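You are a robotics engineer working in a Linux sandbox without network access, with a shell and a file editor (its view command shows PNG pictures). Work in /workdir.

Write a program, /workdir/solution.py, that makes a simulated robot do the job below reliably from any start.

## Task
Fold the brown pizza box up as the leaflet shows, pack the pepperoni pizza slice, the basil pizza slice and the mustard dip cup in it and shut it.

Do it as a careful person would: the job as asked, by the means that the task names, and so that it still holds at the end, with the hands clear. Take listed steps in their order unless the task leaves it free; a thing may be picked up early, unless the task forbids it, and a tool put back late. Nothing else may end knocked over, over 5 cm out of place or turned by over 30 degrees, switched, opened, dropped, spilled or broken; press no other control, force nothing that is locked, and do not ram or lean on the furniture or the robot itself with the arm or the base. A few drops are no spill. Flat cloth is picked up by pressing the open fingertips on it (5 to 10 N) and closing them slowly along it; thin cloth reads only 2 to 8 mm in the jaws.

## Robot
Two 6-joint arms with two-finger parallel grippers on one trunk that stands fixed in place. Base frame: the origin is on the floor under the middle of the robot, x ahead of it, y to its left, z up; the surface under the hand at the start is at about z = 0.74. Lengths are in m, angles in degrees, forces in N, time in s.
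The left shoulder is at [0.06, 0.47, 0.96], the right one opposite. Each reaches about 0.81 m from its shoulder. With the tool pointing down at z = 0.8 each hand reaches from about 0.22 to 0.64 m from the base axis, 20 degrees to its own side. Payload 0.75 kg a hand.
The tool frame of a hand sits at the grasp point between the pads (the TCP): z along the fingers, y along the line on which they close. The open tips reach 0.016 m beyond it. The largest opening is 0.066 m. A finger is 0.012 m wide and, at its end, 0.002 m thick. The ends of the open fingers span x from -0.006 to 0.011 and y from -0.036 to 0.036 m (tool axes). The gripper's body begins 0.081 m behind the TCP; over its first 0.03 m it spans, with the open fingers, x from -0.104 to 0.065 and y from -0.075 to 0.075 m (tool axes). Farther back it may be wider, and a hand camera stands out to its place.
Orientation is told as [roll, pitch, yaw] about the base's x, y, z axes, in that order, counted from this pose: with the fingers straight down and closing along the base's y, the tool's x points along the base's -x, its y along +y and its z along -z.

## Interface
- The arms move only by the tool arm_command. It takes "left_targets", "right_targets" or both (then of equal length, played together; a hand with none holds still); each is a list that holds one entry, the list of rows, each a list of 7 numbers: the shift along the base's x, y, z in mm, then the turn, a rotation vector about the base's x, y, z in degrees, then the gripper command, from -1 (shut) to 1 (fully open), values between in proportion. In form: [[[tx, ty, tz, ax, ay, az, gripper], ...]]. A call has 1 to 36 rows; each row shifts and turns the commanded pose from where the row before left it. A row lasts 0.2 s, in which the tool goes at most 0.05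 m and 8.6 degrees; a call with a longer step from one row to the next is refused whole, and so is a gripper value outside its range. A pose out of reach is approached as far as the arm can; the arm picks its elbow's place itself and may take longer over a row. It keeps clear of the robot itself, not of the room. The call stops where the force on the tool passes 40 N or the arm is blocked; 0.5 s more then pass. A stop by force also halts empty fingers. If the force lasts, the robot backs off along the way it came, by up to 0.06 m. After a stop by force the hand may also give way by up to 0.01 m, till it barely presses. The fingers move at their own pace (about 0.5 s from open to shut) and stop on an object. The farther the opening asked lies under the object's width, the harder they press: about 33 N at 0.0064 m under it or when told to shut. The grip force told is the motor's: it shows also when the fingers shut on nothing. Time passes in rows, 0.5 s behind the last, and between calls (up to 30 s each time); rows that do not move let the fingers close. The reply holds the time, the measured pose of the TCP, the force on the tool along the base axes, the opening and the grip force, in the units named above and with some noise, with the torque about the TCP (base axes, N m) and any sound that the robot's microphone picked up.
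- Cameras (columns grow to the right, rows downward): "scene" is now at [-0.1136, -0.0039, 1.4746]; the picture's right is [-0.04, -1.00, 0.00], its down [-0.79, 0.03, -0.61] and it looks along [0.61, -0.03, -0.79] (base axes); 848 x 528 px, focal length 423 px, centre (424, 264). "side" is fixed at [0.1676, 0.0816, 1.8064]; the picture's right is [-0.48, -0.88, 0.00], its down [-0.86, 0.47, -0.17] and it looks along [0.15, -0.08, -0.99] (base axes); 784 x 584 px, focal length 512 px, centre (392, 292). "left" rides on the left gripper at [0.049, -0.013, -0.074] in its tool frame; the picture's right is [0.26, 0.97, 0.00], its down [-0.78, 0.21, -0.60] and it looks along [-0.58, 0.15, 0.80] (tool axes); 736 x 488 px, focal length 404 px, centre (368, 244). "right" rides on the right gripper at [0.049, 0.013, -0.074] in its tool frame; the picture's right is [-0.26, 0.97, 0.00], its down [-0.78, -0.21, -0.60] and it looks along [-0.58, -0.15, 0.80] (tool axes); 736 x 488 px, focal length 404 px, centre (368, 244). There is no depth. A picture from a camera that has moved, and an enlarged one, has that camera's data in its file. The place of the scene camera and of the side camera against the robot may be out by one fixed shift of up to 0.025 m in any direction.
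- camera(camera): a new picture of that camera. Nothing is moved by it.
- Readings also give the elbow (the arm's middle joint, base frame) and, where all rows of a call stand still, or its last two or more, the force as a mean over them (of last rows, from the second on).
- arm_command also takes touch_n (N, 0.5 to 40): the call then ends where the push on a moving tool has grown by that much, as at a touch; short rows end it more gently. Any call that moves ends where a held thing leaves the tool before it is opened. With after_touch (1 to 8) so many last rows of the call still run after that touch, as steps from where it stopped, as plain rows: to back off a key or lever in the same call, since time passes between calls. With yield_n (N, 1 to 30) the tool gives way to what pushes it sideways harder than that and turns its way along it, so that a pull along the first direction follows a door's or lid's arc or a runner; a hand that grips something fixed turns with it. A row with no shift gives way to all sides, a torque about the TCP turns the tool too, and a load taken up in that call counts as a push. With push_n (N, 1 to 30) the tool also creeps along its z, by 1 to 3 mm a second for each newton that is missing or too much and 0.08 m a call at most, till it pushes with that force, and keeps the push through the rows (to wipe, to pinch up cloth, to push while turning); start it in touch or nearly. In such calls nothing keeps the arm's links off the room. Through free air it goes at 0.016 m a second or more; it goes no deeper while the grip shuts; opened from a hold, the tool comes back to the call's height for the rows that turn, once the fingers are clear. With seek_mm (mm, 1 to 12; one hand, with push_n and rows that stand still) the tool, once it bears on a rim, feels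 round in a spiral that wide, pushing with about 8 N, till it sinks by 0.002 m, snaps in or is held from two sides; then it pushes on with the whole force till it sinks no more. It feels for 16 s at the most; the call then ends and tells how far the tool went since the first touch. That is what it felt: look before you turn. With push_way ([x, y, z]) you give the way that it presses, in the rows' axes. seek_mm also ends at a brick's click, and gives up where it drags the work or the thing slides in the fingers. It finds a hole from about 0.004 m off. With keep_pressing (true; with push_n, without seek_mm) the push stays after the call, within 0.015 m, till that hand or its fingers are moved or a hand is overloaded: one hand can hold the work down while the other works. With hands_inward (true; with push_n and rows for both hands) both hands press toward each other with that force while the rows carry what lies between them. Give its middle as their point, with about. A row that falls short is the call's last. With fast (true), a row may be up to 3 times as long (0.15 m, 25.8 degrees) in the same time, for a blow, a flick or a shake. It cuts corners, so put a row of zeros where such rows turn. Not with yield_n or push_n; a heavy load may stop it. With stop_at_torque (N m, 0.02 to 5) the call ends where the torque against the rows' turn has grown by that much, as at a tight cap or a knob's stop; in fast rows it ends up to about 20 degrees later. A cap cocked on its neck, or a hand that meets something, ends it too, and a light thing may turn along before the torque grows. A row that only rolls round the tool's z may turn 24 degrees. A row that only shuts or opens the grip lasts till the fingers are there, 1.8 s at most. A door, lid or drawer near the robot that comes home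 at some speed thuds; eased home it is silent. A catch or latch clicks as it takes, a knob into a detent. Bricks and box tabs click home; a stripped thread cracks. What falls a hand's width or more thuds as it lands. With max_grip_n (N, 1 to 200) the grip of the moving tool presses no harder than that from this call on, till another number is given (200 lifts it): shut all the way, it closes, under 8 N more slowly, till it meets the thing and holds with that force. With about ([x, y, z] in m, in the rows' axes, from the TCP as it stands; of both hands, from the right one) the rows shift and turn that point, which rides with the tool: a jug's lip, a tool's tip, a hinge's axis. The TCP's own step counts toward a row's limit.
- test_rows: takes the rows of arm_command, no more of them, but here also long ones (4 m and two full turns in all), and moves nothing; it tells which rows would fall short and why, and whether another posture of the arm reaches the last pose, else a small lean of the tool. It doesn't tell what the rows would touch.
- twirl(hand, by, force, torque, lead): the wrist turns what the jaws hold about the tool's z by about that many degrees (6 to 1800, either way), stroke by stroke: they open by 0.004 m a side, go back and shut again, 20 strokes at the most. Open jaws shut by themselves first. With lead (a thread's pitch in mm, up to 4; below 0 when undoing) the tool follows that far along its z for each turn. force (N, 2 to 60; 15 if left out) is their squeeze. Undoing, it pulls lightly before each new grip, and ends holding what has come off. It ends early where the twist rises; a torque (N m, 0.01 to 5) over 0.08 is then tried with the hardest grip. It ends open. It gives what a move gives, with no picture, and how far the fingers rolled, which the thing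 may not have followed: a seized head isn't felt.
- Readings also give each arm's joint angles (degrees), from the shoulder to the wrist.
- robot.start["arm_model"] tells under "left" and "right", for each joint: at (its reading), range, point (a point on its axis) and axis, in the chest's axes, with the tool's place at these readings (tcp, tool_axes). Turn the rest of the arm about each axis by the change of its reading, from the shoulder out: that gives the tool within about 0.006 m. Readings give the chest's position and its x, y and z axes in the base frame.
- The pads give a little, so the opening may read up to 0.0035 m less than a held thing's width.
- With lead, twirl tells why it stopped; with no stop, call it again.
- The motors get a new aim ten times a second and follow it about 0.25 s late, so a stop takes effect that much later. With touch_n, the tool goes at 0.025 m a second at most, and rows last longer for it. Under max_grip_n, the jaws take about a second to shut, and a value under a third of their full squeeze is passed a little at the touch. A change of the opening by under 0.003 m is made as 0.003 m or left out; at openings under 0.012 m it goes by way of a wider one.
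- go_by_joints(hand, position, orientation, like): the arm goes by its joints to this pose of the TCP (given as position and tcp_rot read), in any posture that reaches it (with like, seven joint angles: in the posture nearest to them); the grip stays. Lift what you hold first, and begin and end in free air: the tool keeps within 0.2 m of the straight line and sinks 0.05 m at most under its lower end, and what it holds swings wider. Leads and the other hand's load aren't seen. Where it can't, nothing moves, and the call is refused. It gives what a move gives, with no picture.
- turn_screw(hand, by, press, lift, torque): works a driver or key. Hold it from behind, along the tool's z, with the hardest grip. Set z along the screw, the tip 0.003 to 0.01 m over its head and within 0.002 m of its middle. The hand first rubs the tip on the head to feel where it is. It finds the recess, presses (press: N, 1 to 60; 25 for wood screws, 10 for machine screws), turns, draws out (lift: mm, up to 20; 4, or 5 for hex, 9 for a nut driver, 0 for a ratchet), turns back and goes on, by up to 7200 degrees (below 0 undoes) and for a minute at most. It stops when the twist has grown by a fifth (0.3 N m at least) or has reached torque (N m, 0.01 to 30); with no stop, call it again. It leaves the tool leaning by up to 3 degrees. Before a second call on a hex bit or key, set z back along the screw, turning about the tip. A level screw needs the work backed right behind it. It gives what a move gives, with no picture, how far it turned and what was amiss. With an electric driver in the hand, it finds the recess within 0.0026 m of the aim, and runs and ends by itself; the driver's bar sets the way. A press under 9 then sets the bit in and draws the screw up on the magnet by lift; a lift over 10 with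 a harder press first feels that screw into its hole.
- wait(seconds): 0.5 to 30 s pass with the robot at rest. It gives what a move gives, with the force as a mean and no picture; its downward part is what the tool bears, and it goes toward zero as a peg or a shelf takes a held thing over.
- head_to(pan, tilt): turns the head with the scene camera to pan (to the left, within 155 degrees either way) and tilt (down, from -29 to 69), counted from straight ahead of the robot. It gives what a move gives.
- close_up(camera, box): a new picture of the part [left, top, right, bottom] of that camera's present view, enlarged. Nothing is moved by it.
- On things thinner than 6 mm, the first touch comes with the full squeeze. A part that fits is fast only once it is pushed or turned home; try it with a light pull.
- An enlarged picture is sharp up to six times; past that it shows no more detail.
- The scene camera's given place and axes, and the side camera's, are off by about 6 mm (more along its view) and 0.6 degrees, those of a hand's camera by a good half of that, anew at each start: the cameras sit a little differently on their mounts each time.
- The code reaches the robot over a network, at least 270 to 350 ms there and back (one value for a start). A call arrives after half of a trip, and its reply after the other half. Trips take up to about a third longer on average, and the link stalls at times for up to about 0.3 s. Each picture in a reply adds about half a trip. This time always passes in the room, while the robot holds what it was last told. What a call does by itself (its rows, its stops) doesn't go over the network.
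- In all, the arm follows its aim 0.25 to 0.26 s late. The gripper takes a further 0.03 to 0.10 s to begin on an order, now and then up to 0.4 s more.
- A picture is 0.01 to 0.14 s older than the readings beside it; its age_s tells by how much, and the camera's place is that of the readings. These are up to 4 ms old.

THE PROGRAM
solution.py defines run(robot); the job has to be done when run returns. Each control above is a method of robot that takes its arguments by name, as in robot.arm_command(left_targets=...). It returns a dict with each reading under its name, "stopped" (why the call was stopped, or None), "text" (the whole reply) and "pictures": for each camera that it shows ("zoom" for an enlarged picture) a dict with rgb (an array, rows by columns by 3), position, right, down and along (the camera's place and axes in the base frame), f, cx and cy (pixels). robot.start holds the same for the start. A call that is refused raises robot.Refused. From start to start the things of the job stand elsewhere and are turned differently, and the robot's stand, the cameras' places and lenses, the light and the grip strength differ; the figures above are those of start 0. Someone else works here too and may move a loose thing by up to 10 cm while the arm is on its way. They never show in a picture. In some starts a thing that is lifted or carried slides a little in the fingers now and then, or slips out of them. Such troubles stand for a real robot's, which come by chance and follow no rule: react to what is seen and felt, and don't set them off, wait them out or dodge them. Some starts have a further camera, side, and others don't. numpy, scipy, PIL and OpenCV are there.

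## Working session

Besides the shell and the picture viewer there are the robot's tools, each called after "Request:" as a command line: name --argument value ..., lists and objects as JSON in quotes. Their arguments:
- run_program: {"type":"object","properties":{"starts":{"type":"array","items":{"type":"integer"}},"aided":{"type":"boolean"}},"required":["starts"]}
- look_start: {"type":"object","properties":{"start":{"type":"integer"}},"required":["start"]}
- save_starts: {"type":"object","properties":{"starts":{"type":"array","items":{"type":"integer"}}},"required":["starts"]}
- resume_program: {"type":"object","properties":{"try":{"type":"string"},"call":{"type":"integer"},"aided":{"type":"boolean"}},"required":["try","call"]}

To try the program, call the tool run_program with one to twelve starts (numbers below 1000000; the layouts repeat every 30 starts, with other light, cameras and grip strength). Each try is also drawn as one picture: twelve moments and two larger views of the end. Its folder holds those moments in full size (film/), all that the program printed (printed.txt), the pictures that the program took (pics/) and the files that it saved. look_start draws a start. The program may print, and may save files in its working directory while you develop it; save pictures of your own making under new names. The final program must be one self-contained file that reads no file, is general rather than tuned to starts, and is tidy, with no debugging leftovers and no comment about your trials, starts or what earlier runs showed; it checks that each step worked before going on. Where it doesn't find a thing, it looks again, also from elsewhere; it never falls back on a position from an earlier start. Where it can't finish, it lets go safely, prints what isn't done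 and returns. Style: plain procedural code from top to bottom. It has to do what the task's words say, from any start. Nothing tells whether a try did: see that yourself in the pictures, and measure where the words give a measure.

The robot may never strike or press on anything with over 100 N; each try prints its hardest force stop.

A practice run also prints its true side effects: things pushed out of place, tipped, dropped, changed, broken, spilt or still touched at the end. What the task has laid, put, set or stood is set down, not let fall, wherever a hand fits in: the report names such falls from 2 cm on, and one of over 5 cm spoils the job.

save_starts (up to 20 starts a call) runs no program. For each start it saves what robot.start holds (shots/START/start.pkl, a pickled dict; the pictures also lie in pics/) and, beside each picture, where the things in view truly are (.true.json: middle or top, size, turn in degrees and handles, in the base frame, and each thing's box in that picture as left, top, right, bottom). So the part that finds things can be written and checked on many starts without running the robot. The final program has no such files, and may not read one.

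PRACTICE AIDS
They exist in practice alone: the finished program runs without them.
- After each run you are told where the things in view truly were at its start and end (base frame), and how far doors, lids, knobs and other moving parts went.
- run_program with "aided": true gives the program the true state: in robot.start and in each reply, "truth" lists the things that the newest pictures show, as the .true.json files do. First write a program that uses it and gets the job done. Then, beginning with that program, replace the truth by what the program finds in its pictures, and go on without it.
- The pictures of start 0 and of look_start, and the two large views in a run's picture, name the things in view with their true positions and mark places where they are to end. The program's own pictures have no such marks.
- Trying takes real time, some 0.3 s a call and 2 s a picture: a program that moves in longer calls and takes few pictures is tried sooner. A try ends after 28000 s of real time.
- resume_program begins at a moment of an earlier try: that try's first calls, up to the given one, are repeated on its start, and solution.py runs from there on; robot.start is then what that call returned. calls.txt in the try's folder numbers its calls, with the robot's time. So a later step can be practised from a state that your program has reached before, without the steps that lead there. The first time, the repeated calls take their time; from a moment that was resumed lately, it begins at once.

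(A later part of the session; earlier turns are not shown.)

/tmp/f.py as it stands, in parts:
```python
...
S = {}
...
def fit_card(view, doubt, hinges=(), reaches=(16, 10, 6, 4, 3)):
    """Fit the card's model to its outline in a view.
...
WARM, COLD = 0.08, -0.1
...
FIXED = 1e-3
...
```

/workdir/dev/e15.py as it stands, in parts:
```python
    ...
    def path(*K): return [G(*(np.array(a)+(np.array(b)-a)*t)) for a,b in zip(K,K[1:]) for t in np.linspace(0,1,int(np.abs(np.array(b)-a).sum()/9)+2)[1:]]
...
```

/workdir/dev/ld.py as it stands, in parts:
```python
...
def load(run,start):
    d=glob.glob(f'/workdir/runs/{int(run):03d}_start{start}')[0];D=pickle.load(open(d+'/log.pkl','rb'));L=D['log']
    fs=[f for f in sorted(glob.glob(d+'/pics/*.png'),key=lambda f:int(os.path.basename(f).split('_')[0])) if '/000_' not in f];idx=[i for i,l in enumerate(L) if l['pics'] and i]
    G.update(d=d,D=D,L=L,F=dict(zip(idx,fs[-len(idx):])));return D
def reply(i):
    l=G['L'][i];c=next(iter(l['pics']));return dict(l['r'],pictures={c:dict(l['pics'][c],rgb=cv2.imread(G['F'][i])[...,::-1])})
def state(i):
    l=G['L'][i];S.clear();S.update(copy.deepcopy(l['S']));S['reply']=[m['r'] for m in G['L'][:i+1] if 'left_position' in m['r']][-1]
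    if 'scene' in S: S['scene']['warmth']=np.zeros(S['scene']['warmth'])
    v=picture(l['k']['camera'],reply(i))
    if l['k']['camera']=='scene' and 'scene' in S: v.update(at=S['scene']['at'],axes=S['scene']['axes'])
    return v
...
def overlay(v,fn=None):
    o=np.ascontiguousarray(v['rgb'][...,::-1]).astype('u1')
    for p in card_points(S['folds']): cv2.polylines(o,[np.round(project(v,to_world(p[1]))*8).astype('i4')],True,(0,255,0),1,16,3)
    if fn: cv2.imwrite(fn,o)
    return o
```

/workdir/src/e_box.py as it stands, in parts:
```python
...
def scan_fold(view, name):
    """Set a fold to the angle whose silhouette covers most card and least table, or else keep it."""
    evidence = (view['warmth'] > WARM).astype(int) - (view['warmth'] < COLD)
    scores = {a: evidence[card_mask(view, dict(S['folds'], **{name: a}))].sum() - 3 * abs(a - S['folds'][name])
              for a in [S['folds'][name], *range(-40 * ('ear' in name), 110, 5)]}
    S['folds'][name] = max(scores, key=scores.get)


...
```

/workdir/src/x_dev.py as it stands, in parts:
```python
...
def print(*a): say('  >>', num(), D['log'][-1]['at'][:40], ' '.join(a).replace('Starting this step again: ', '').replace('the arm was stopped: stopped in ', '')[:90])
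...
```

Request:
run_program --starts '[60,62,64,68,73,78]'

```text
start 60: the program ran to its end; ended at 1053 s after 420 calls; force stops 0; side effects: none; picture: runs/073_start60/film.png
truly, at the start (base frame, m): brown pizza box middle [0.387, 0.065, 0.741], turned 176.0 degrees; pepperoni pizza slice middle [0.351, 0.388, 0.75], turned -86.0 degrees; brown pizza box inside top [0.386, 0.063, 0.743], turned 176.0 degrees; basil pizza slice middle [0.444, 0.413, 0.75], turned 85.0 degrees; mustard dip cup middle [0.506, -0.392, 0.754], turned 157.0 degrees; brown pizza box back wall middle [0.377, -0.058, 0.741], turned to -0.0 degrees (shut 90.0, open 0.0); brown pizza box right back ear middle [0.259, -0.049, 0.741], turned to 0.0 degrees (shut 90.0, open 0.0); brown pizza box lid middle [0.368, -0.176, 0.741], turned to 0.0 degrees (shut 90.0, open 0.0); brown pizza box right side middle [0.269, 0.074, 0.741], turned to 0.0 degrees (shut 90.0, open 0.0); brown pizza box left back ear middle [0.495, -0.067, 0.741], turned to 0.0 degrees (shut 90.0, open 0.0); brown pizza box right lid wing middle [0.26, -0.171, 0.741], turned to 0.0 degrees (shut 90.0, open 0.0); brown pizza box left side middle [0.504, 0.055, 0.741], turned to 0.0 degrees (shut 90.0, open 0.0); brown pizza box left lid wing middle [0.476, -0.188, 0.741], turned to 0.0 degrees (shut 90.0, open 0.0); brown pizza box inner wall middle [0.4, 0.242, 0.741], turned to 0.0 degrees (shut 90.0, open 0.0); brown pizza box front wall middle [0.396, 0.188, 0.741], turned to -0.0 degrees (shut 90.0, open 0.0); brown pizza box wall top middle [0.398, 0.215, 0.741], turned to -0.0 degrees (shut 90.0, open 0.0)
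truly, at the end (base frame, m): brown pizza box middle [0.372, 0.021, 0.741], turned 179.0 degrees; pepperoni pizza slice middle [0.407, 0.047, 0.753], turned -91.0 degrees; brown pizza box inside top [0.372, 0.019, 0.743], turned 179.0 degrees; basil pizza slice middle [0.338, 0.047, 0.753], turned 90.0 degrees; mustard dip cup middle [0.371, -0.038, 0.757], turned 157.0 degrees; brown pizza box wall top middle [0.373, 0.117, 0.79], turned to 90.3 degrees (shut 90.0, open 0.0)
truly, parts that move: brown pizza box back wall turns from 90 (shut) to 0 (open) degrees: -0 at the start, -0 to 90.5 on the way, 90.2 at the end; brown pizza box right back ear turns from 90 (shut) to 0 (open) degrees: 0 at the start, -53.9 to 160.9 on the way, 89.7 at the end; brown pizza box lid turns from 90 (shut) to 0 (open) degrees: 0 at the start, 0 to 92 on the way, 92 at the end; brown pizza box right side turns from 90 (shut) to 0 (open) degrees: 0 at the start, 0 to 153.1 on the way, 90 at the end; brown pizza box left back ear turns from 90 (shut) to 0 (open) degrees: 0 at the start, -72.5 to 162.1 on the way, 89.7 at the end; brown pizza box right lid wing turns from 90 (shut) to 0 (open) degrees: 0 at the start, 0 to 145.7 on the way, 87.8 at the end; brown pizza box left side turns from 90 (shut) to 0 (open) degrees: 0 at the start, 0 to 158.9 on the way, 90 at the end; brown pizza box left lid wing turns from 90 (shut) to 0 (open) degrees: 0 at the start, -0.2 to 147 on the way, 87.8 at the end
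The box is folded, packed and shut.

start 62: the program ran to its end; ended at 1162 s after 476 calls; force stops 0; side effects: none; picture: runs/073_start62/film.png
truly, at the start (base frame, m): brown pizza box middle [0.448, 0.121, 0.741], turned -179.0 degrees; pepperoni pizza slice middle [0.328, 0.361, 0.75], turned 17.0 degrees; brown pizza box inside top [0.448, 0.119, 0.743], turned -179.0 degrees; basil pizza slice middle [0.584, 0.386, 0.75], turned -21.0 degrees; mustard dip cup middle [0.616, -0.374, 0.754], turned -42.0 degrees; brown pizza box inner wall middle [0.445, 0.298, 0.741], turned to 0.0 degrees (shut 90.0, open 0.0); brown pizza box wall top middle [0.446, 0.271, 0.741], turned to -0.0 degrees (shut 90.0, open 0.0); brown pizza box front wall middle [0.446, 0.244, 0.741], turned to -0.0 degrees (shut 90.0, open 0.0); brown pizza box right front ear middle [0.328, 0.244, 0.741], turned to -0.0 degrees (shut 90.0, open 0.0); brown pizza box left front ear middle [0.564, 0.247, 0.741], turned to -0.0 degrees (shut 90.0, open 0.0); brown pizza box right back ear middle [0.332, -0.004, 0.741], turned to 0.0 degrees (shut 90.0, open 0.0); brown pizza box right side middle [0.33, 0.119, 0.741], turned to 0.0 degrees (shut 90.0, open 0.0); brown pizza box right lid wing middle [0.343, -0.125, 0.741], turned to 0.0 degrees (shut 90.0, open 0.0); brown pizza box left side middle [0.566, 0.122, 0.741], turned to 0.0 degrees (shut 90.0, open 0.0); brown pizza box back wall middle [0.45, -0.003, 0.741], turned to -0.0 degrees (shut 90.0, open 0.0); brown pizza box lid middle [0.451, -0.121, 0.741], turned to 0.0 degrees (shut 90.0, open 0.0)
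truly, at the end (base frame, m): brown pizza box middle [0.374, 0.016, 0.741], turned 180.0 degrees; pepperoni pizza slice middle [0.409, 0.041, 0.753], turned 89.0 degrees; basil pizza slice middle [0.339, 0.043, 0.753], turned -90.0 degrees; mustard dip cup middle [0.375, -0.04, 0.757], turned -45.0 degrees; brown pizza box wall top middle [0.374, 0.112, 0.79], turned to 88.8 degrees (shut 90.0, open 0.0)
truly, parts that move: brown pizza box inner wall turns from 90 (shut) to 0 (open) degrees: 0 at the start, -1.5 to 109.4 on the way, 90.3 at the end; brown pizza box wall top turns from 90 (shut) to 0 (open) degrees: -0 at the start, -0 to 97.4 on the way, 88.8 at the end; brown pizza box front wall turns from 90 (shut) to 0 (open) degrees: -0 at the start, -0 to 90.5 on the way, 89.4 at the end; brown pizza box right front ear turns from 90 (shut) to 0 (open) degrees: -0 at the start, -52.2 to 161.8 on the way, 89.6 at the end; brown pizza box left front ear turns from 90 (shut) to 0 (open) degrees: -0 at the start, -65.4 to 161.9 on the way, 89.6 at the end; brown pizza box right back ear turns from 90 (shut) to 0 (open) degrees: 0 at the start, -52.1 to 162.6 on the way, 89.8 at the end; brown pizza box right side turns from 90 (shut) to 0 (open) degrees: 0 at the start, 0 to 152.7 on the way, 89.9 at the end; brown pizza box right lid wing turns from 90 (shut) to 0 (open) degrees: 0 at the start, 0 to 147.4 on the way, 87.8 at the end
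The box is folded, packed and shut.

start 64: the program ran to its end; ended at 995 s after 380 calls; force stops 0; side effects: none; picture: runs/073_start64/film.png
truly, at the start (base frame, m): brown pizza box middle [0.427, 0.038, 0.741], turned 173.0 degrees; pepperoni pizza slice middle [0.607, 0.314, 0.75], turned -76.0 degrees; brown pizza box inside top [0.427, 0.037, 0.743], turned 173.0 degrees; basil pizza slice middle [0.484, 0.37, 0.75], turned 163.0 degrees; mustard dip cup middle [0.521, -0.404, 0.754], turned 120.0 degrees; brown pizza box right back ear middle [0.295, -0.069, 0.741], turned to 0.0 degrees (shut 90.0, open 0.0); brown pizza box back wall middle [0.412, -0.084, 0.741], turned to -0.0 degrees (shut 90.0, open 0.0); brown pizza box right lid wing middle [0.29, -0.191, 0.741], turned to 0.0 degrees (shut 90.0, open 0.0); brown pizza box lid middle [0.398, -0.201, 0.741], turned to 0.0 degrees (shut 90.0, open 0.0); brown pizza box inner wall middle [0.448, 0.215, 0.741], turned to 0.0 degrees (shut 90.0, open 0.0); brown pizza box right side middle [0.31, 0.053, 0.741], turned to 0.0 degrees (shut 90.0, open 0.0); brown pizza box wall top middle [0.445, 0.188, 0.741], turned to -0.0 degrees (shut 90.0, open 0.0); brown pizza box front wall middle [0.442, 0.161, 0.741], turned to -0.0 degrees (shut 90.0, open 0.0); brown pizza box left back ear middle [0.529, -0.098, 0.741], turned to 0.0 degrees (shut 90.0, open 0.0); brown pizza box left lid wing middle [0.505, -0.218, 0.741], turned to 0.0 degrees (shut 90.0, open 0.0); brown pizza box right front ear middle [0.325, 0.177, 0.741], turned to -0.0 degrees (shut 90.0, open 0.0)
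truly, at the end (base frame, m): brown pizza box middle [0.369, 0.02, 0.741], turned 179.0 degrees; pepperoni pizza slice middle [0.346, 0.457, 0.75], turned -77.0 degrees; brown pizza box inside top [0.369, 0.018, 0.743], turned 179.0 degrees; basil pizza slice middle [0.484, 0.37, 0.75], turned 163.0 degrees; mustard dip cup middle [0.52, 0.481, 0.754], turned 116.0 degrees; brown pizza box lid flap middle [0.362, -0.292, 0.88], turned to -11.1 degrees (shut 90.0, open 0.0); brown pizza box lid middle [0.364, -0.199, 0.816], turned to 13.7 degrees (shut 90.0, open 0.0); brown pizza box right lid wing middle [0.255, -0.199, 0.818], turned to 0.0 degrees (shut 90.0, open 0.0); brown pizza box left lid wing middle [0.46, -0.193, 0.832], turned to 70.5 degrees (shut 90.0, open 0.0); brown pizza box wall top middle [0.371, 0.116, 0.79], turned to 90.5 degrees (shut 90.0, open 0.0)
truly, parts that move: brown pizza box right back ear turns from 90 (shut) to 0 (open) degrees: 0 at the start, -51.2 to 160.7 on the way, 85.2 at the end; brown pizza box back wall turns from 90 (shut) to 0 (open) degrees: -0 at the start, -0 to 90.5 on the way, 22.7 at the end; brown pizza box right lid wing turns from 90 (shut) to 0 (open) degrees: 0 at the start, 0 to 0.1 on the way, 0 at the end; brown pizza box lid turns from 90 (shut) to 0 (open) degrees: 0 at the start, 0 to 40 on the way, 13.7 at the end; brown pizza box inner wall turns from 90 (shut) to 0 (open) degrees: 0 at the start, -1.5 to 98.4 on the way, 88.6 at the end; brown pizza box right side turns from 90 (shut) to 0 (open) degrees: 0 at the start, 0 to 152.4 on the way, 90 at the end; brown pizza box wall top turns from 90 (shut) to 0 (open) degrees: -0 at the start, -0 to 98.3 on the way, 90.5 at the end; brown pizza box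 front wall turns from 90 (shut) to 0 (open) degrees: -0 at the start, -0 to 90.5 on the way, 89.4 at the end
Starting this step again: the pepperoni slice has moved.
Giving up, as a step failed every time. Not done: fold the far wing of the lid; fold the near wing of the lid; fold the flap of the lid; pack the slices and the cup; shut the box

start 68: the program ran to its end; ended at 1056 s after 426 calls; force stops 0; side effects: none; picture: runs/073_start68/film.png
truly, at the start (base frame, m): brown pizza box middle [0.383, 0.02, 0.741], turned 171.0 degrees; pepperoni pizza slice middle [0.36, 0.415, 0.75], turned 42.0 degrees; brown pizza box inside top [0.382, 0.019, 0.743], turned 171.0 degrees; basil pizza slice middle [0.578, 0.313, 0.75], turned 153.0 degrees; mustard dip cup middle [0.405, -0.421, 0.754], turned 79.0 degrees; brown pizza box back wall middle [0.363, -0.101, 0.741], turned to -0.0 degrees (shut 90.0, open 0.0); brown pizza box right back ear middle [0.247, -0.083, 0.741], turned to 0.0 degrees (shut 90.0, open 0.0); brown pizza box inner wall middle [0.41, 0.196, 0.741], turned to 0.0 degrees (shut 90.0, open 0.0); brown pizza box lid middle [0.345, -0.218, 0.741], turned to 0.0 degrees (shut 90.0, open 0.0); brown pizza box wall top middle [0.406, 0.169, 0.741], turned to -0.0 degrees (shut 90.0, open 0.0); brown pizza box right front ear middle [0.285, 0.162, 0.741], turned to -0.0 degrees (shut 90.0, open 0.0); brown pizza box front wall middle [0.402, 0.142, 0.741], turned to -0.0 degrees (shut 90.0, open 0.0); brown pizza box right lid wing middle [0.238, -0.204, 0.741], turned to 0.0 degrees (shut 90.0, open 0.0); brown pizza box left back ear middle [0.48, -0.119, 0.741], turned to 0.0 degrees (shut 90.0, open 0.0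); brown pizza box right side middle [0.266, 0.039, 0.741], turned to 0.0 degrees (shut 90.0, open 0.0); brown pizza box left lid wing middle [0.452, -0.238, 0.741], turned to 0.0 degrees (shut 90.0, open 0.0)
truly, at the end (base frame, m): brown pizza box middle [0.375, 0.021, 0.741], turned 180.0 degrees; pepperoni pizza slice middle [0.409, 0.049, 0.753], turned 90.0 degrees; brown pizza box inside top [0.375, 0.019, 0.743], turned 180.0 degrees; basil pizza slice middle [0.34, 0.048, 0.753], turned 90.0 degrees; mustard dip cup middle [0.374, -0.035, 0.757], turned 78.0 degrees; brown pizza box wall top middle [0.375, 0.117, 0.79], turned to 90.5 degrees (shut 90.0, open 0.0)
truly, parts that move: brown pizza box back wall turns from 90 (shut) to 0 (open) degrees: -0 at the start, -0 to 90.5 on the way, 89.5 at the end; brown pizza box right back ear turns from 90 (shut) to 0 (open) degrees: 0 at the start, -58.2 to 163.1 on the way, 89.6 at the end; brown pizza box inner wall turns from 90 (shut) to 0 (open) degrees: 0 at the start, -1.5 to 98.7 on the way, 88.7 at the end; brown pizza box lid turns from 90 (shut) to 0 (open) degrees: 0 at the start, 0 to 92.7 on the way, 92.7 at the end; brown pizza box wall top turns from 90 (shut) to 0 (open) degrees: -0 at the start, -0 to 98.1 on the way, 90.5 at the end; brown pizza box right front ear turns from 90 (shut) to 0 (open) degrees: -0 at the start, -58.3 to 161.9 on the way, 89.6 at the end; brown pizza box front wall turns from 90 (shut) to 0 (open) degrees: -0 at the start, -0 to 90.5 on the way, 89.4 at the end; brown pizza box right lid wing turns from 90 (shut) to 0 (open) degrees: 0 at the start, 0 to 147.8 on the way, 88 at the end
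The box is folded, packed and shut.

start 73: the program ran to its end; ended at 1095 s after 444 calls; force stops 0; side effects: none; picture: runs/073_start73/film.png
truly, at the start (base frame, m): brown pizza box middle [0.481, -0.008, 0.741], turned -167.0 degrees; pepperoni pizza slice middle [0.355, 0.39, 0.75], turned 34.0 degrees; brown pizza box inside top [0.482, -0.01, 0.743], turned -167.0 degrees; basil pizza slice middle [0.66, 0.299, 0.75], turned 169.0 degrees; mustard dip cup middle [0.438, -0.439, 0.754], turned -78.0 degrees; brown pizza box right back ear middle [0.394, -0.154, 0.741], turned to 0.0 degrees (shut 90.0, open 0.0); brown pizza box right side middle [0.366, -0.035, 0.741], turned to 0.0 degrees (shut 90.0, open 0.0); brown pizza box right lid wing middle [0.432, -0.271, 0.741], turned to 0.0 degrees (shut 90.0, open 0.0); brown pizza box back wall middle [0.509, -0.128, 0.741], turned to -0.0 degrees (shut 90.0, open 0.0); brown pizza box right front ear middle [0.338, 0.087, 0.741], turned to -0.0 degrees (shut 90.0, open 0.0); brown pizza box lid middle [0.536, -0.243, 0.741], turned to 0.0 degrees (shut 90.0, open 0.0); brown pizza box front wall middle [0.453, 0.112, 0.741], turned to -0.0 degrees (shut 90.0, open 0.0); brown pizza box inner wall middle [0.441, 0.165, 0.741], turned to 0.0 degrees (shut 90.0, open 0.0); brown pizza box wall top middle [0.447, 0.139, 0.741], turned to -0.0 degrees (shut 90.0, open 0.0); brown pizza box left back ear middle [0.624, -0.1, 0.741], turned to 0.0 degrees (shut 90.0, open 0.0); brown pizza box left side middle [0.596, 0.019, 0.741], turned to 0.0 degrees (shut 90.0, open 0.0)
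truly, at the end (base frame, m): brown pizza box middle [0.373, 0.021, 0.741], turned -179.0 degrees; pepperoni pizza slice middle [0.405, 0.047, 0.753], turned 91.0 degrees; basil pizza slice middle [0.339, 0.042, 0.753], turned 90.0 degrees; mustard dip cup middle [0.376, -0.038, 0.757], turned -77.0 degrees; brown pizza box wall top middle [0.373, 0.117, 0.79], turned to 89.7 degrees (shut 90.0, open 0.0)
truly, parts that move: brown pizza box right back ear turns from 90 (shut) to 0 (open) degrees: 0 at the start, -54.4 to 162 on the way, 89.6 at the end; brown pizza box right side turns from 90 (shut) to 0 (open) degrees: 0 at the start, 0 to 153.3 on the way, 90 at the end; brown pizza box right lid wing turns from 90 (shut) to 0 (open) degrees: 0 at the start, 0 to 147.8 on the way, 88 at the end; brown pizza box back wall turns from 90 (shut) to 0 (open) degrees: -0 at the start, -0 to 90.5 on the way, 89.5 at the end; brown pizza box right front ear turns from 90 (shut) to 0 (open) degrees: -0 at the start, -54.4 to 160.6 on the way, 89.6 at the end; brown pizza box lid turns from 90 (shut) to 0 (open) degrees: 0 at the start, 0 to 92.7 on the way, 92.7 at the end; brown pizza box front wall turns from 90 (shut) to 0 (open) degrees: -0 at the start, -0 to 90.5 on the way, 89.4 at the end; brown pizza box inner wall turns from 90 (shut) to 0 (open) degrees: 0 at the start, -1 to 100.6 on the way, 89.5 at the end
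The box is folded, packed and shut.

start 78: the program ran to its end; ended at 1140 s after 456 calls; force stops 0; side effects: none; picture: runs/073_start78/film.png
truly, at the start (base frame, m): brown pizza box middle [0.429, 0.035, 0.741], turned 161.0 degrees; pepperoni pizza slice middle [0.512, 0.311, 0.75], turned 3.0 degrees; brown pizza box inside top [0.429, 0.033, 0.743], turned 161.0 degrees; basil pizza slice middle [0.681, 0.402, 0.75], turned -68.0 degrees; mustard dip cup middle [0.541, -0.357, 0.754], turned 24.0 degrees; brown pizza box right front ear middle [0.358, 0.191, 0.741], turned to -0.0 degrees (shut 90.0, open 0.0); brown pizza box right back ear middle [0.278, -0.043, 0.741], turned to 0.0 degrees (shut 90.0, open 0.0); brown pizza box inner wall middle [0.487, 0.203, 0.741], turned to 0.0 degrees (shut 90.0, open 0.0); brown pizza box wall top middle [0.478, 0.177, 0.741], turned to -0.0 degrees (shut 90.0, open 0.0); brown pizza box front wall middle [0.469, 0.151, 0.741], turned to -0.0 degrees (shut 90.0, open 0.0); brown pizza box right side middle [0.318, 0.073, 0.741], turned to 0.0 degrees (shut 90.0, open 0.0); brown pizza box back wall middle [0.389, -0.082, 0.741], turned to -0.0 degrees (shut 90.0, open 0.0); brown pizza box right lid wing middle [0.247, -0.161, 0.741], turned to 0.0 degrees (shut 90.0, open 0.0); brown pizza box lid middle [0.351, -0.193, 0.741], turned to 0.0 degrees (shut 90.0, open 0.0); brown pizza box left front ear middle [0.582, 0.115, 0.741], turned to -0.0 degrees (shut 90.0, open 0.0); brown pizza box left back ear middle [0.501, -0.12, 0.741], turned to 0.0 degrees (shut 90.0, open 0.0)
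truly, at the end (base frame, m): brown pizza box middle [0.369, 0.017, 0.741], turned 177.0 degrees; pepperoni pizza slice middle [0.405, 0.044, 0.753], turned -93.0 degrees; brown pizza box inside top [0.368, 0.015, 0.743], turned 177.0 degrees; basil pizza slice middle [0.337, 0.046, 0.753], turned -93.0 degrees; mustard dip cup middle [0.366, -0.038, 0.757], turned 24.0 degrees; brown pizza box wall top middle [0.373, 0.113, 0.79], turned to 89.1 degrees (shut 90.0, open 0.0); brown pizza box front wall middle [0.373, 0.116, 0.766], turned to 89.4 degrees (shut 90.0, open 0.0)
truly, parts that move: brown pizza box right front ear turns from 90 (shut) to 0 (open) degrees: -0 at the start, -56 to 162.6 on the way, 89.6 at the end; brown pizza box right back ear turns from 90 (shut) to 0 (open) degrees: 0 at the start, -55.9 to 162.6 on the way, 89.5 at the end; brown pizza box inner wall turns from 90 (shut) to 0 (open) degrees: 0 at the start, -1.5 to 99.1 on the way, 90 at the end; brown pizza box wall top turns from 90 (shut) to 0 (open) degrees: -0 at the start, -0 to 98.3 on the way, 89.1 at the end; brown pizza box front wall turns from 90 (shut) to 0 (open) degrees: -0 at the start, -0 to 90.5 on the way, 89.4 at the end; brown pizza box right side turns from 90 (shut) to 0 (open) degrees: 0 at the start, 0 to 153.7 on the way, 90 at the end; brown pizza box back wall turns from 90 (shut) to 0 (open) degrees: -0 at the start, -0 to 90.5 on the way, 88.5 at the end; brown pizza box right lid wing turns from 90 (shut) to 0 (open) degrees: 0 at the start, 0 to 148 on the way, 88.2 at the end
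Starting this step again: the basil slice is not in the fingers.
The box is folded, packed and shut.
```

View /workdir/runs/073_start64/film.png

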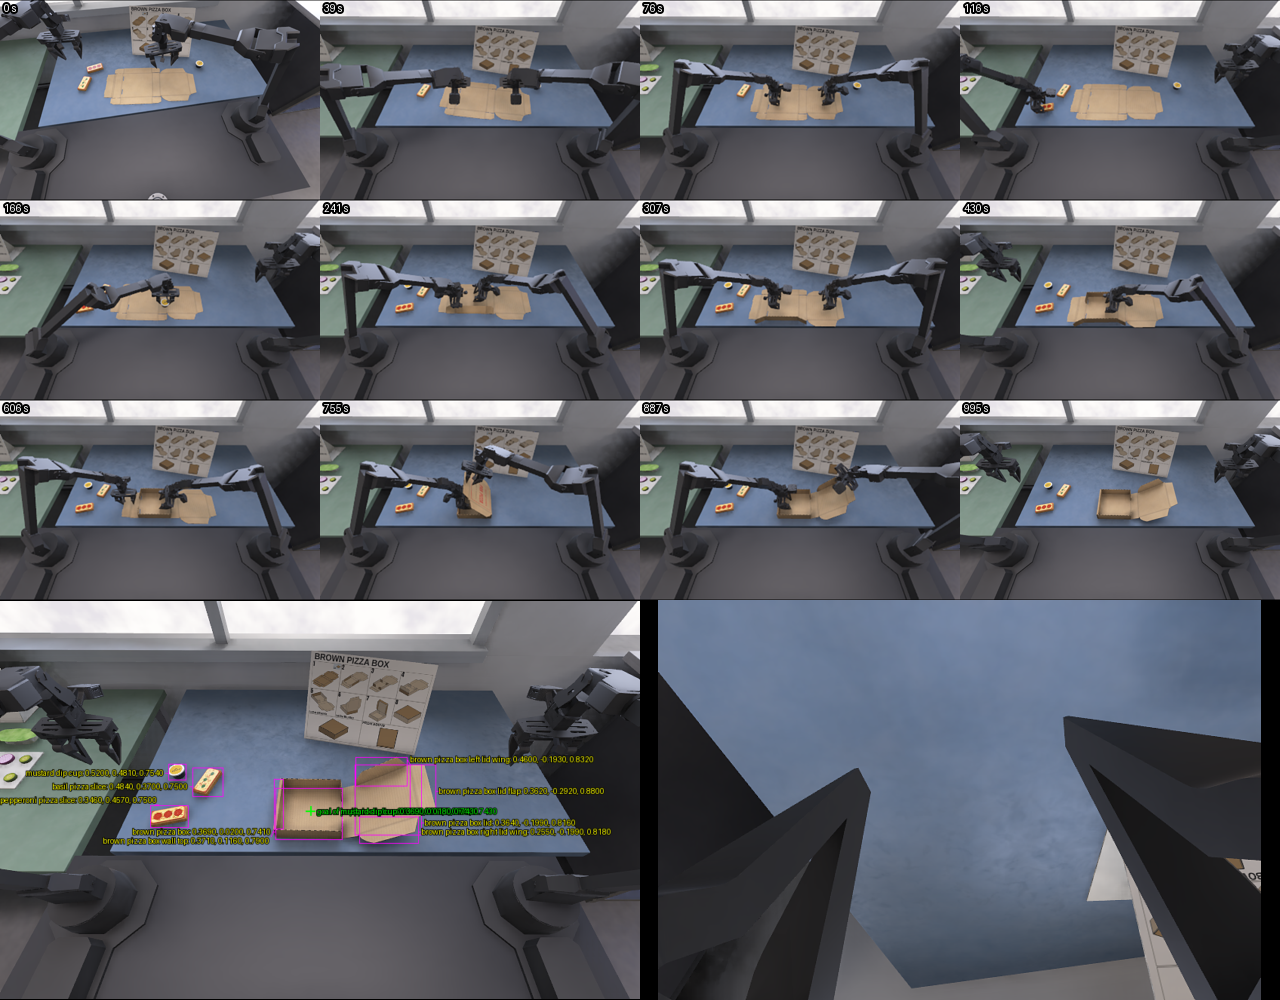

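```bash
cd /workdir && ls runs/073_start64 runs/073_start64/pics | tail -50; tail -130 runs/073_start64/calls.txt | cut -c1-200; cat src/x_dev.py; cat mk mkr o
```

```text
358_zoom.json
358_zoom.png
360_zoom.json
360_zoom.png
362_zoom.json
362_zoom.png
363_zoom.json
363_zoom.png
372_zoom.json
372_zoom.png
373_zoom.json
373_zoom.png
375_zoom.json
375_zoom.png
377_zoom.json
377_zoom.png
378_zoom.json
378_zoom.png
387_zoom.json
387_zoom.png
388_zoom.json
388_zoom.png
390_zoom.json
390_zoom.png
392_zoom.json
392_zoom.png
393_zoom.json
393_zoom.png
402_zoom.json
402_zoom.png
403_zoom.json
403_zoom.png
405_zoom.json
405_zoom.png
407_zoom.json
407_zoom.png
408_zoom.json
408_zoom.png
417_zoom.json
417_zoom.png
418_zoom.json
418_zoom.png
420_zoom.json
420_zoom.png
422_zoom.json
422_zoom.png
423_zoom.json
423_zoom.png
432_zoom.json
432_zoom.png
251 605.5 s arm_command
252 608.8 s arm_command
253 611.3 s arm_command
254 611.7 s close_up
255 613.2 s arm_command
256 615.1 s arm_command
257 616.8 s arm_command
258 620.0 s arm_command
259 622.5 s arm_command
260 622.9 s close_up
261 624.4 s arm_command
262 626.1 s arm_command
263 627.8 s arm_command
264 631.1 s arm_command
265 633.6 s arm_command
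266 634.0 s close_up
267 635.5 s arm_command
268 637.2 s arm_command
269 638.9 s arm_command
270 643.7 s arm_command
271 646.2 s arm_command
272 649.5 s arm_command
273 652.4 s arm_command
274 657.3 s arm_command
275 658.9 s arm_command
276 660.3 s arm_command
277 661.9 s arm_command
278 668.2 s arm_command
279 669.7 s arm_command
280 673.8 s arm_command
281 676.3 s arm_command
282 677.5 s arm_command
283 682.2 s arm_command
284 688.3 s arm_command
285 688.7 s close_up
286 689.3 s close_up
287 694.7 s arm_command
288 695.0 s close_up
289 697.8 s arm_command
290 698.1 s close_up
291 701.3 s arm_command
292 703.0 s arm_command
293 704.6 s arm_command
294 709.7 s arm_command
295 712.2 s arm_command
296 712.6 s close_up
297 714.3 s arm_command
298 721.7 s arm_command
299 732.5 s wait
300 736.0 s arm_command
301 737.3 s arm_command
302 737.6 s close_up
303 740.4 s arm_command
304 744.1 s arm_command
305 755.0 s wait
306 758.7 s arm_command
307 761.1 s arm_command
308 767.0 s arm_command
309 767.4 s close_up
310 768.0 s close_up
311 772.7 s arm_command
312 773.0 s close_up
313 775.6 s arm_command
314 775.9 s close_up
315 776.5 s close_up
316 780.5 s arm_command
317 782.0 s arm_command
318 787.1 s arm_command
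319 798.0 s wait
320 801.7 s arm_command
321 805.8 s arm_command
322 810.9 s arm_command
323 811.2 s close_up
324 811.9 s close_up
325 816.7 s arm_command
326 817.0 s close_up
327 819.9 s arm_command
328 820.2 s close_up
329 820.9 s close_up
330 824.9 s arm_command
331 826.3 s arm_command
332 831.6 s arm_command
333 842.5 s wait
334 846.4 s arm_command
335 850.6 s arm_command
336 855.8 s arm_command
337 856.1 s close_up
338 856.8 s close_up
339 861.6 s arm_command
340 861.9 s close_up
341 864.5 s arm_command
342 864.8 s close_up
343 865.5 s close_up
344 869.5 s arm_command
345 871.0 s arm_command
346 876.3 s arm_command
347 887.1 s wait
348 891.2 s arm_command
349 895.5 s arm_command
350 900.6 s arm_command
351 901.0 s close_up
352 901.7 s close_up
353 906.4 s arm_command
354 906.8 s close_up
355 909.3 s arm_command
356 909.7 s close_up
357 910.3 s close_up
358 914.3 s arm_command
359 915.8 s arm_command
360 921.0 s arm_command
361 931.9 s wait
362 935.9 s arm_command
363 940.1 s arm_command
364 945.2 s arm_command
365 945.6 s close_up
366 946.3 s close_up
367 951.2 s arm_command
368 951.6 s close_up
369 954.1 s arm_command
370 954.5 s close_up
371 955.1 s close_up
372 959.1 s arm_command
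373 960.5 s arm_command
374 966.7 s arm_command
375 977.6 s wait
376 982.5 s arm_command
377 986.9 s arm_command
378 992.0 s arm_command
379 992.4 s close_up
380 994.4 s arm_command
# ======== development hooks
import pickle, copy, time, traceback, base64, zlib, builtins
np.set_printoptions(suppress=True, precision=1, linewidth=220)
D = dict(log=[], T={}, fresh=[], n0=0, out=open('out.txt', 'w'), ck={})
def say(*a): D['out'].write(' '.join(map(str, a)) + '\n'); D['out'].flush()
def print(*a): say('  >>', num(), D['log'][-1]['at'][:40], ' '.join(a).replace('Starting this step again: ', '').replace('the arm was stopped: stopped in ', '')[:90])
def I(v): return '(' + ' '.join('%.0f' % x for x in v) + ')'
def short(n): return ''.join(w[0] for w in n.replace('brown pizza box', '').replace('lid left','L').replace('lid right','R').split()) or 'box'
def snap():
    s = {k: copy.deepcopy(v) for k, v in S.items() if k not in ('robot', 'reply', 'scene')}
    if 'scene' in S: s['scene'] = {k: (v if k not in ('rgb', 'warmth') else v.shape) for k, v in S['scene'].items()}
    return s
def record(name, k, r):
    D['fresh'] = []
    for t in r.get('truth', []): D['T'][short(t['name'])] = t; D['fresh'].append(short(t['name']))
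    D['log'].append(dict(name=name, k={a: b for a, b in k.items() if 'targets' not in a}, r={a: b for a, b in r.items() if a not in ('pictures', 'text')},
                         at='<'.join('%s:%d' % (f.name, f.lineno) for f in traceback.extract_stack()[::-1] if f.name not in ('record', '<lambda>', 'send', 'move', 'work'))[:70],
                         tips={h: (S[h]['finger'], S[h]['q'].copy(), S[h]['force'].copy()) for h in HANDS if h in S and 'q' in S[h]},
                         pics={c: {a: b for a, b in p.items() if a != 'rgb'} for c, p in (r.get('pictures') or {}).items()}, S=snap() if r.get('pictures') else None))
    for l in r.get('text', '').split('\n') if name in ('arm_command', 'wait') else ():
        if l and not l.startswith(('clock', 'left_', 'right_', 'left joints', 'right joints', 'chest', 'head pan', 'stops so far', 'stopped in')): say('   TXT', num(), D['log'][-1]['at'].split('<')[0], l[:64])
    return r
def num(): return '#%d' % (len(D['log']) - 1 + D['n0'])
class Proxy:
    def __init__(me, robot): me.robot = robot; me.start = record('start', {}, robot.start); me.Refused = getattr(robot, 'Refused', OSError)
    def __getattr__(me, name): return lambda **k: record(name, k, getattr(me.robot, name)(**k))
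def dump(): pickle.dump({k: v for k, v in D.items() if k != 'out'}, open('log.pkl', 'wb'))
def angles(): return ' '.join('%s=%.0f' % (k, t['now']) for k, t in D['T'].items() if abs(t.get('now', 0)) > 2 and abs(t['now'] - D.setdefault('shown', {}).get(k, 0)) > 1.5 and not D['shown'].update({k: t['now']}))
def boxerr():
    b = D['T'].get('box')
    if not b or 'floor0' not in D: return ''
    return 'err%s %.1f' % (I((S['origin'] - np.array(b['centre']) * 1000 - D['floor0'][0])[:2]), (S['yaw'] - b['yaw'] - D['floor0'][1] + 90) % 180 - 90)
def restore(robot, blob):
    n, s, reply, extra = pickle.loads(zlib.decompress(base64.b64decode(blob))); D['n0'] = n; D.update(extra)
    S.clear(); S.update(clicks=0, load=None, locked=False); S.update(s); S.update(robot=robot, reply=reply); S['scene'].update({k: np.zeros(S['scene'][k]) for k in ('rgb', 'warmth')})
FIRST, LAST, BLOB = 0, 99, None
def run(robot):
    robot = Proxy(robot)
    try:
        restore(robot, BLOB) if BLOB else connect(robot)
        for number, (name, step, *arguments) in list(enumerate(STEPS))[FIRST:LAST + 2]:
            D['ck'][number] = (len(D['log']) - 1 + D['n0'], snap(), {k: v for k, v in S['reply'].items() if k not in ('pictures', 'truth', 'text')}, {k: copy.deepcopy(D[k]) for k in ('T', 'floor0', 'shown') if k in D})
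            if number > LAST: break
            for k in range(TRIES):
                f0 = dict(S['folds']); ok = try_to(step, *arguments)
                if number == 0 and 'box' in D['T']: D['floor0'] = (S['origin'] - np.array(D['T']['box']['centre']) * 1000, S['yaw'] - D['T']['box']['yaw'])
                say(number, name.replace('fold the ', '')[:18], 'ok' if ok else 'FAIL', num(), '%.0fs' % S['reply']['clock'], I([*S['origin'][:2], S['yaw']]), boxerr(),
                    '| seen', *['%s=%.0f' % (short(n), a) for n, a in S['folds'].items() if abs(a - f0[n]) > 2], '| true', angles())
                if ok: break
            else: break
    except Exception: say(traceback.format_exc()[-700:])
    say('END', num(), S['reply']['clock']); dump()
TRIES = 2
#!/bin/bash
cd /workdir; cat src/[a-w]_*.py src/x_dev.py "$@" > solution.py
#!/usr/bin/env python3
# mkr RUN START STEP [LAST] [extra.py]: build a solution that resumes at a step
import sys,glob,pickle,zlib,base64,subprocess
run,start,step=map(int,sys.argv[1:4]);last=int(sys.argv[4]) if len(sys.argv)>4 else 99
d=glob.glob(f'/workdir/runs/{run:03d}_start{start}*')[0];ck=pickle.load(open(d+'/log.pkl','rb'))['ck'][step]
open('/tmp/res.py','w').write(f"FIRST,LAST,BLOB={step},{last},{base64.b64encode(zlib.compress(pickle.dumps(ck)))!r}\n")
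subprocess.run(['/workdir/mk','/tmp/res.py',*sys.argv[5:]]);print('try',d.split('/')[-1],'call',ck[0])
#!/bin/bash
n=${1:-$(ls -d /workdir/runs/*/ | tail -1 | xargs basename | cut -c1-3)}
for d in /workdir/runs/${n}_${2:+start$2}*/; do echo "== $(basename $d)"; cat $d/out.txt; done
```

```bash
cd /workdir && cat /tmp/e.py; printf 'LAST=10\n' > /tmp/l10.py; ./mk /tmp/e.py /tmp/l10.py; ls runs/073_start64/pics | sed -n '1,400p' | grep png | tail -32 | tr '\n' ' '
```

```text
TRIES=2
331_zoom.png 332_zoom.png 334_zoom.png 336_zoom.png 343_zoom.png 349_zoom.png 357_zoom.png 358_zoom.png 360_zoom.png 362_zoom.png 363_zoom.png 372_zoom.png 373_zoom.png 375_zoom.png 377_zoom.png 378_zoom.png 387_zoom.png 388_zoom.png 390_zoom.png 392_zoom.png 393_zoom.png 402_zoom.png 403_zoom.png 405_zoom.png 407_zoom.png 408_zoom.png 417_zoom.png 418_zoom.png 420_zoom.png 422_zoom.png 423_zoom.png 432_zoom.png 
```

Request:
run_program --starts '[64]' --aided true

```text
start 64: the program ran to its end; ended at 879 s after 351 calls; force stops 0; side effects: none; picture: runs/074_start64/film.png
truly, at the start (base frame, m): brown pizza box middle [0.427, 0.038, 0.741], turned 173.0 degrees; pepperoni pizza slice middle [0.607, 0.314, 0.75], turned -76.0 degrees; brown pizza box inside top [0.427, 0.037, 0.743], turned 173.0 degrees; basil pizza slice middle [0.484, 0.37, 0.75], turned 163.0 degrees; mustard dip cup middle [0.521, -0.404, 0.754], turned 120.0 degrees; brown pizza box right back ear middle [0.295, -0.069, 0.741], turned to 0.0 degrees (shut 90.0, open 0.0); brown pizza box back wall middle [0.412, -0.084, 0.741], turned to -0.0 degrees (shut 90.0, open 0.0); brown pizza box right lid wing middle [0.29, -0.191, 0.741], turned to 0.0 degrees (shut 90.0,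 open 0.0); brown pizza box lid middle [0.398, -0.201, 0.741], turned to 0.0 degrees (shut 90.0, open 0.0); brown pizza box inner wall middle [0.448, 0.215, 0.741], turned to 0.0 degrees (shut 90.0, open 0.0); brown pizza box right side middle [0.31, 0.053, 0.741], turned to 0.0 degrees (shut 90.0, open 0.0); brown pizza box wall top middle [0.445, 0.188, 0.741], turned to -0.0 degrees (shut 90.0, open 0.0); brown pizza box front wall middle [0.442, 0.161, 0.741], turned to -0.0 degrees (shut 90.0, open 0.0); brown pizza box left back ear middle [0.529, -0.098, 0.741], turned to 0.0 degrees (shut 90.0, open 0.0); brown pizza box left lid wing middle [0.505, -0.218, 0.741], turned to 0.0 degrees (shut 90.0, open 0.0); brown pizza box right front ear middle [0.325, 0.177, 0.741], turned to -0.0 degrees (shut 90.0, open 0.0)
truly, at the end (base frame, m): brown pizza box middle [0.373, 0.021, 0.741], turned 180.0 degrees; pepperoni pizza slice middle [0.345, 0.458, 0.75], turned -76.0 degrees; brown pizza box inside top [0.373, 0.019, 0.743], turned 180.0 degrees; basil pizza slice middle [0.484, 0.37, 0.75], turned 163.0 degrees; mustard dip cup middle [0.525, 0.476, 0.754], turned 117.0 degrees; brown pizza box lid flap middle [0.372, -0.258, 0.921], turned to -10.7 degrees (shut 90.0, open 0.0); brown pizza box lid middle [0.372, -0.181, 0.838], turned to 16.0 degrees (shut 90.0, open 0.0); brown pizza box right lid wing middle [0.264, -0.183, 0.841], turned to 0.0 degrees (shut 90.0, open 0.0); brown pizza box left lid wing middle [0.463, -0.169, 0.853], turned to 87.1 degrees (shut 90.0, open 0.0); brown pizza box wall top middle [0.373, 0.117, 0.79], turned to 90.6 degrees (shut 90.0, open 0.0); brown pizza box front wall middle [0.373, 0.12, 0.766], turned to 89.4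 degrees (shut 90.0, open 0.0)
truly, parts that move: brown pizza box right back ear turns from 90 (shut) to 0 (open) degrees: 0 at the start, -49.5 to 159.8 on the way, 85.1 at the end; brown pizza box back wall turns from 90 (shut) to 0 (open) degrees: -0 at the start, -0 to 90.5 on the way, 32.8 at the end; brown pizza box right lid wing turns from 90 (shut) to 0 (open) degrees: 0 at the start, 0 to 0.1 on the way, 0 at the end; brown pizza box lid turns from 90 (shut) to 0 (open) degrees: 0 at the start, 0 to 39.9 on the way, 16 at the end; brown pizza box inner wall turns from 90 (shut) to 0 (open) degrees: 0 at the start, -1 to 97.7 on the way, 88.6 at the end; brown pizza box right side turns from 90 (shut) to 0 (open) degrees: 0 at the start, 0 to 151.9 on the way, 89.9 at the end; brown pizza box wall top turns from 90 (shut) to 0 (open) degrees: -0 at the start, -1.3 to 98 on the way, 90.6 at the end; brown pizza box front wall turns from 90 (shut) to 0 (open) degrees: -0 at the start, -0 to 90.3 on the way, 89.4 at the end
```

```bash
cd /workdir && ./o 074 | cut -c1-200; cat dev/ld.py; cat dev/mont.py
```

```text
== 074_start64
0 find the blank and ok #38 58s (423 38 -7) err(0 0) 0.0 | seen | true 
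1 make room for the  ok #90 168s (404 95 -1) err(-0 -1) -0.4 | seen | true 
2 near side wall ok #130 269s (404 43 -1) err(0 -0) -0.4 | seen ns=89 nfe=-28 nbe=-28 | true rbe=-26 rs=91 rfe=-26
3 far side wall ok #189 411s (339 102 3) err(-0 -1) 0.4 | seen fs=89 ffe=-40 fbe=-40 | true lbe=-40 lfe=-40 ls=94
4 far front ear ok #201 447s (339 102 3) err(0 -1) -0.5 | seen ffe=85 | true lfe=85 ls=89
5 near front ear ok #220 506s (369 70 1) err(-0 -1) -0.2 | seen nfe=86 | true rs=89 rfe=86
6 far back ear ok #239 562s (372 21 0) err(1 -1) -0.2 | seen fbe=84 | true lbe=85
7 near back ear ok #251 600s (372 22 0) err(0 -1) -0.3 | seen nbe=86 | true rbe=85
   TXT #292 fold_front:1194 heard: click, click
8 fold and lock the  ok #299 711s (370 21 -0) err(0 0) -0.3 | seen fw=90 wt=90 iw=90 | true iw=88 wt=91 fw=89 rfe=90 lfe=90
9 raise the back wal ok #323 790s (370 21 0) err(0 -1) -0.0 | seen bw=41 l=19 | true bw=42 l=19
10 far wing of the li FAIL #337 834s (370 21 0) err(0 0) -0.0 | seen bw=44 l=11 fw=19 | true l=16 llw=87 lf=-11
10 far wing of the li FAIL #351 878s (369 20 0) err(-0 -1) -0.1 | seen bw=35 fw=87 | true bw=33
END #351 878.1
# offline access to a run: load(run,start) -> log; state(i) restores S as it was at call i and returns the view
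import sys,pickle,glob,os,copy,numpy as np
open('/tmp/sol.py','w').write(''.join(open(f).read() for f in sorted(glob.glob('/workdir/src/[a-w]_*.py'))));sys.path.insert(0,'/tmp')
import sol
from sol import *
np.set_printoptions(suppress=True,precision=2,linewidth=200)
G={}
def load(run,start):
    d=glob.glob(f'/workdir/runs/{int(run):03d}_start{start}')[0];D=pickle.load(open(d+'/log.pkl','rb'));L=D['log']
    fs=[f for f in sorted(glob.glob(d+'/pics/*.png'),key=lambda f:int(os.path.basename(f).split('_')[0])) if '/000_' not in f];idx=[i for i,l in enumerate(L) if l['pics'] and i]
    G.update(d=d,D=D,L=L,F=dict(zip(idx,fs[-len(idx):])));return D
def reply(i):
    l=G['L'][i];c=next(iter(l['pics']));return dict(l['r'],pictures={c:dict(l['pics'][c],rgb=cv2.imread(G['F'][i])[...,::-1])})
def state(i):
    l=G['L'][i];S.clear();S.update(copy.deepcopy(l['S']));S['reply']=[m['r'] for m in G['L'][:i+1] if 'left_position' in m['r']][-1]
    if 'scene' in S: S['scene']['warmth']=np.zeros(S['scene']['warmth'])
    v=picture(l['k']['camera'],reply(i))
    if l['k']['camera']=='scene' and 'scene' in S: v.update(at=S['scene']['at'],axes=S['scene']['axes'])
    return v
def truth(i):
    T={}
    for l in G['L'][:i+1]:
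        for t in l['r'].get('truth',[]): T[''.join(w[0] for w in t['name'].replace('brown pizza box','').split()) or 'box']=t
    return T
def overlay(v,fn=None):
    o=np.ascontiguousarray(v['rgb'][...,::-1]).astype('u1')
    for p in card_points(S['folds']): cv2.polylines(o,[np.round(project(v,to_world(p[1]))*8).astype('i4')],True,(0,255,0),1,16,3)
    if fn: cv2.imwrite(fn,o)
    return o
import sys,cv2,numpy as np
# mont.py cols width gain files...
c=int(sys.argv[1]);w=int(sys.argv[2]);g=float(sys.argv[3]);fs=sys.argv[4:]
ims=[]
for f in fs:
    im=cv2.imread(f);h=int(w*.66);s=min(w/im.shape[1],h/im.shape[0]);im=cv2.resize(im,None,fx=s,fy=s,interpolation=cv2.INTER_AREA)
    im=(255*(im/255.)**(1/g)).astype('u1');o=np.zeros((h,w,3),'u1');o[:im.shape[0],:im.shape[1]]=im[:h,:w]
    cv2.putText(o,f.split('/')[-1][:-4],(4,14),0,.5,(0,255,255),1);ims.append(o)
while len(ims)%c: ims.append(0*ims[0])
cv2.imwrite('/tmp/m.png',np.vstack([np.hstack(ims[i:i+c]) for i in range(0,len(ims),c)]))
```

```bash
cd /workdir && cat > /tmp/a.py <<'E'
import sys;sys.path.insert(0,'dev')
from ld import *
load(74,64)
v=state(337);print(S['folds'])
o=overlay(v)
w=v['warmth'];e=np.dstack([(w<COLD)*255,np.zeros_like(w),(w>WARM)*255]).astype('u1')
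class R:
    def close_up(s,**k): return reply(337)
sol.card_view=lambda:v
for sc in (0,1):
    if sc:
        for n in ('back wall','lid','far wing'): scan_fold(v,n)
        print('scan',[S['folds'][n] for n in ('back wall','lid','far wing')])
    h=('back wall','lid','far wing')
    x,_,c=fit_card(v,[10,10,FIXED,FIXED,FIXED,3]+[8]*3,h);print(x,c)
    S['origin'], S['yaw'] = S['origin'] + x[:3] * [1, 1, 0], S['yaw'] + x[5]
    S['folds'].update({name: S['folds'][name] + a for name, a in zip(h, x[6:])})
o2=overlay(v)
cv2.imwrite('/tmp/m.png',np.vstack([np.hstack([o,o2]),np.hstack([e,v['rgb'][...,::-1].astype('u1')])]))
E
python /tmp/a.py
```

```text
{'floor': 0.0, 'front wall': np.float64(89.8810869384184), 'wall top': 90, 'inner wall': 90, 'back wall': np.float64(40.97880204231097), 'lid': np.float64(19.163225328234933), 'flap': 0.0, 'near side': 89, 'near front ear': np.float64(86.0), 'near back ear': np.float64(86.0), 'near wing': 0.0, 'far side': 89, 'far front ear': np.float64(85.34152871008541), 'far back ear': np.float64(84.4684578364783), 'far wing': 88}
[-0.53  0.06 -0.    0.    0.   -0.07 -0.02 -2.76 -0.3 ] 208
scan [np.float64(40.95632042933452), np.float64(16.40726088917185), 20]
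[ 0.07 -0.35 -0.   -0.    0.    0.1   3.23 -5.14 -0.58] 169
```

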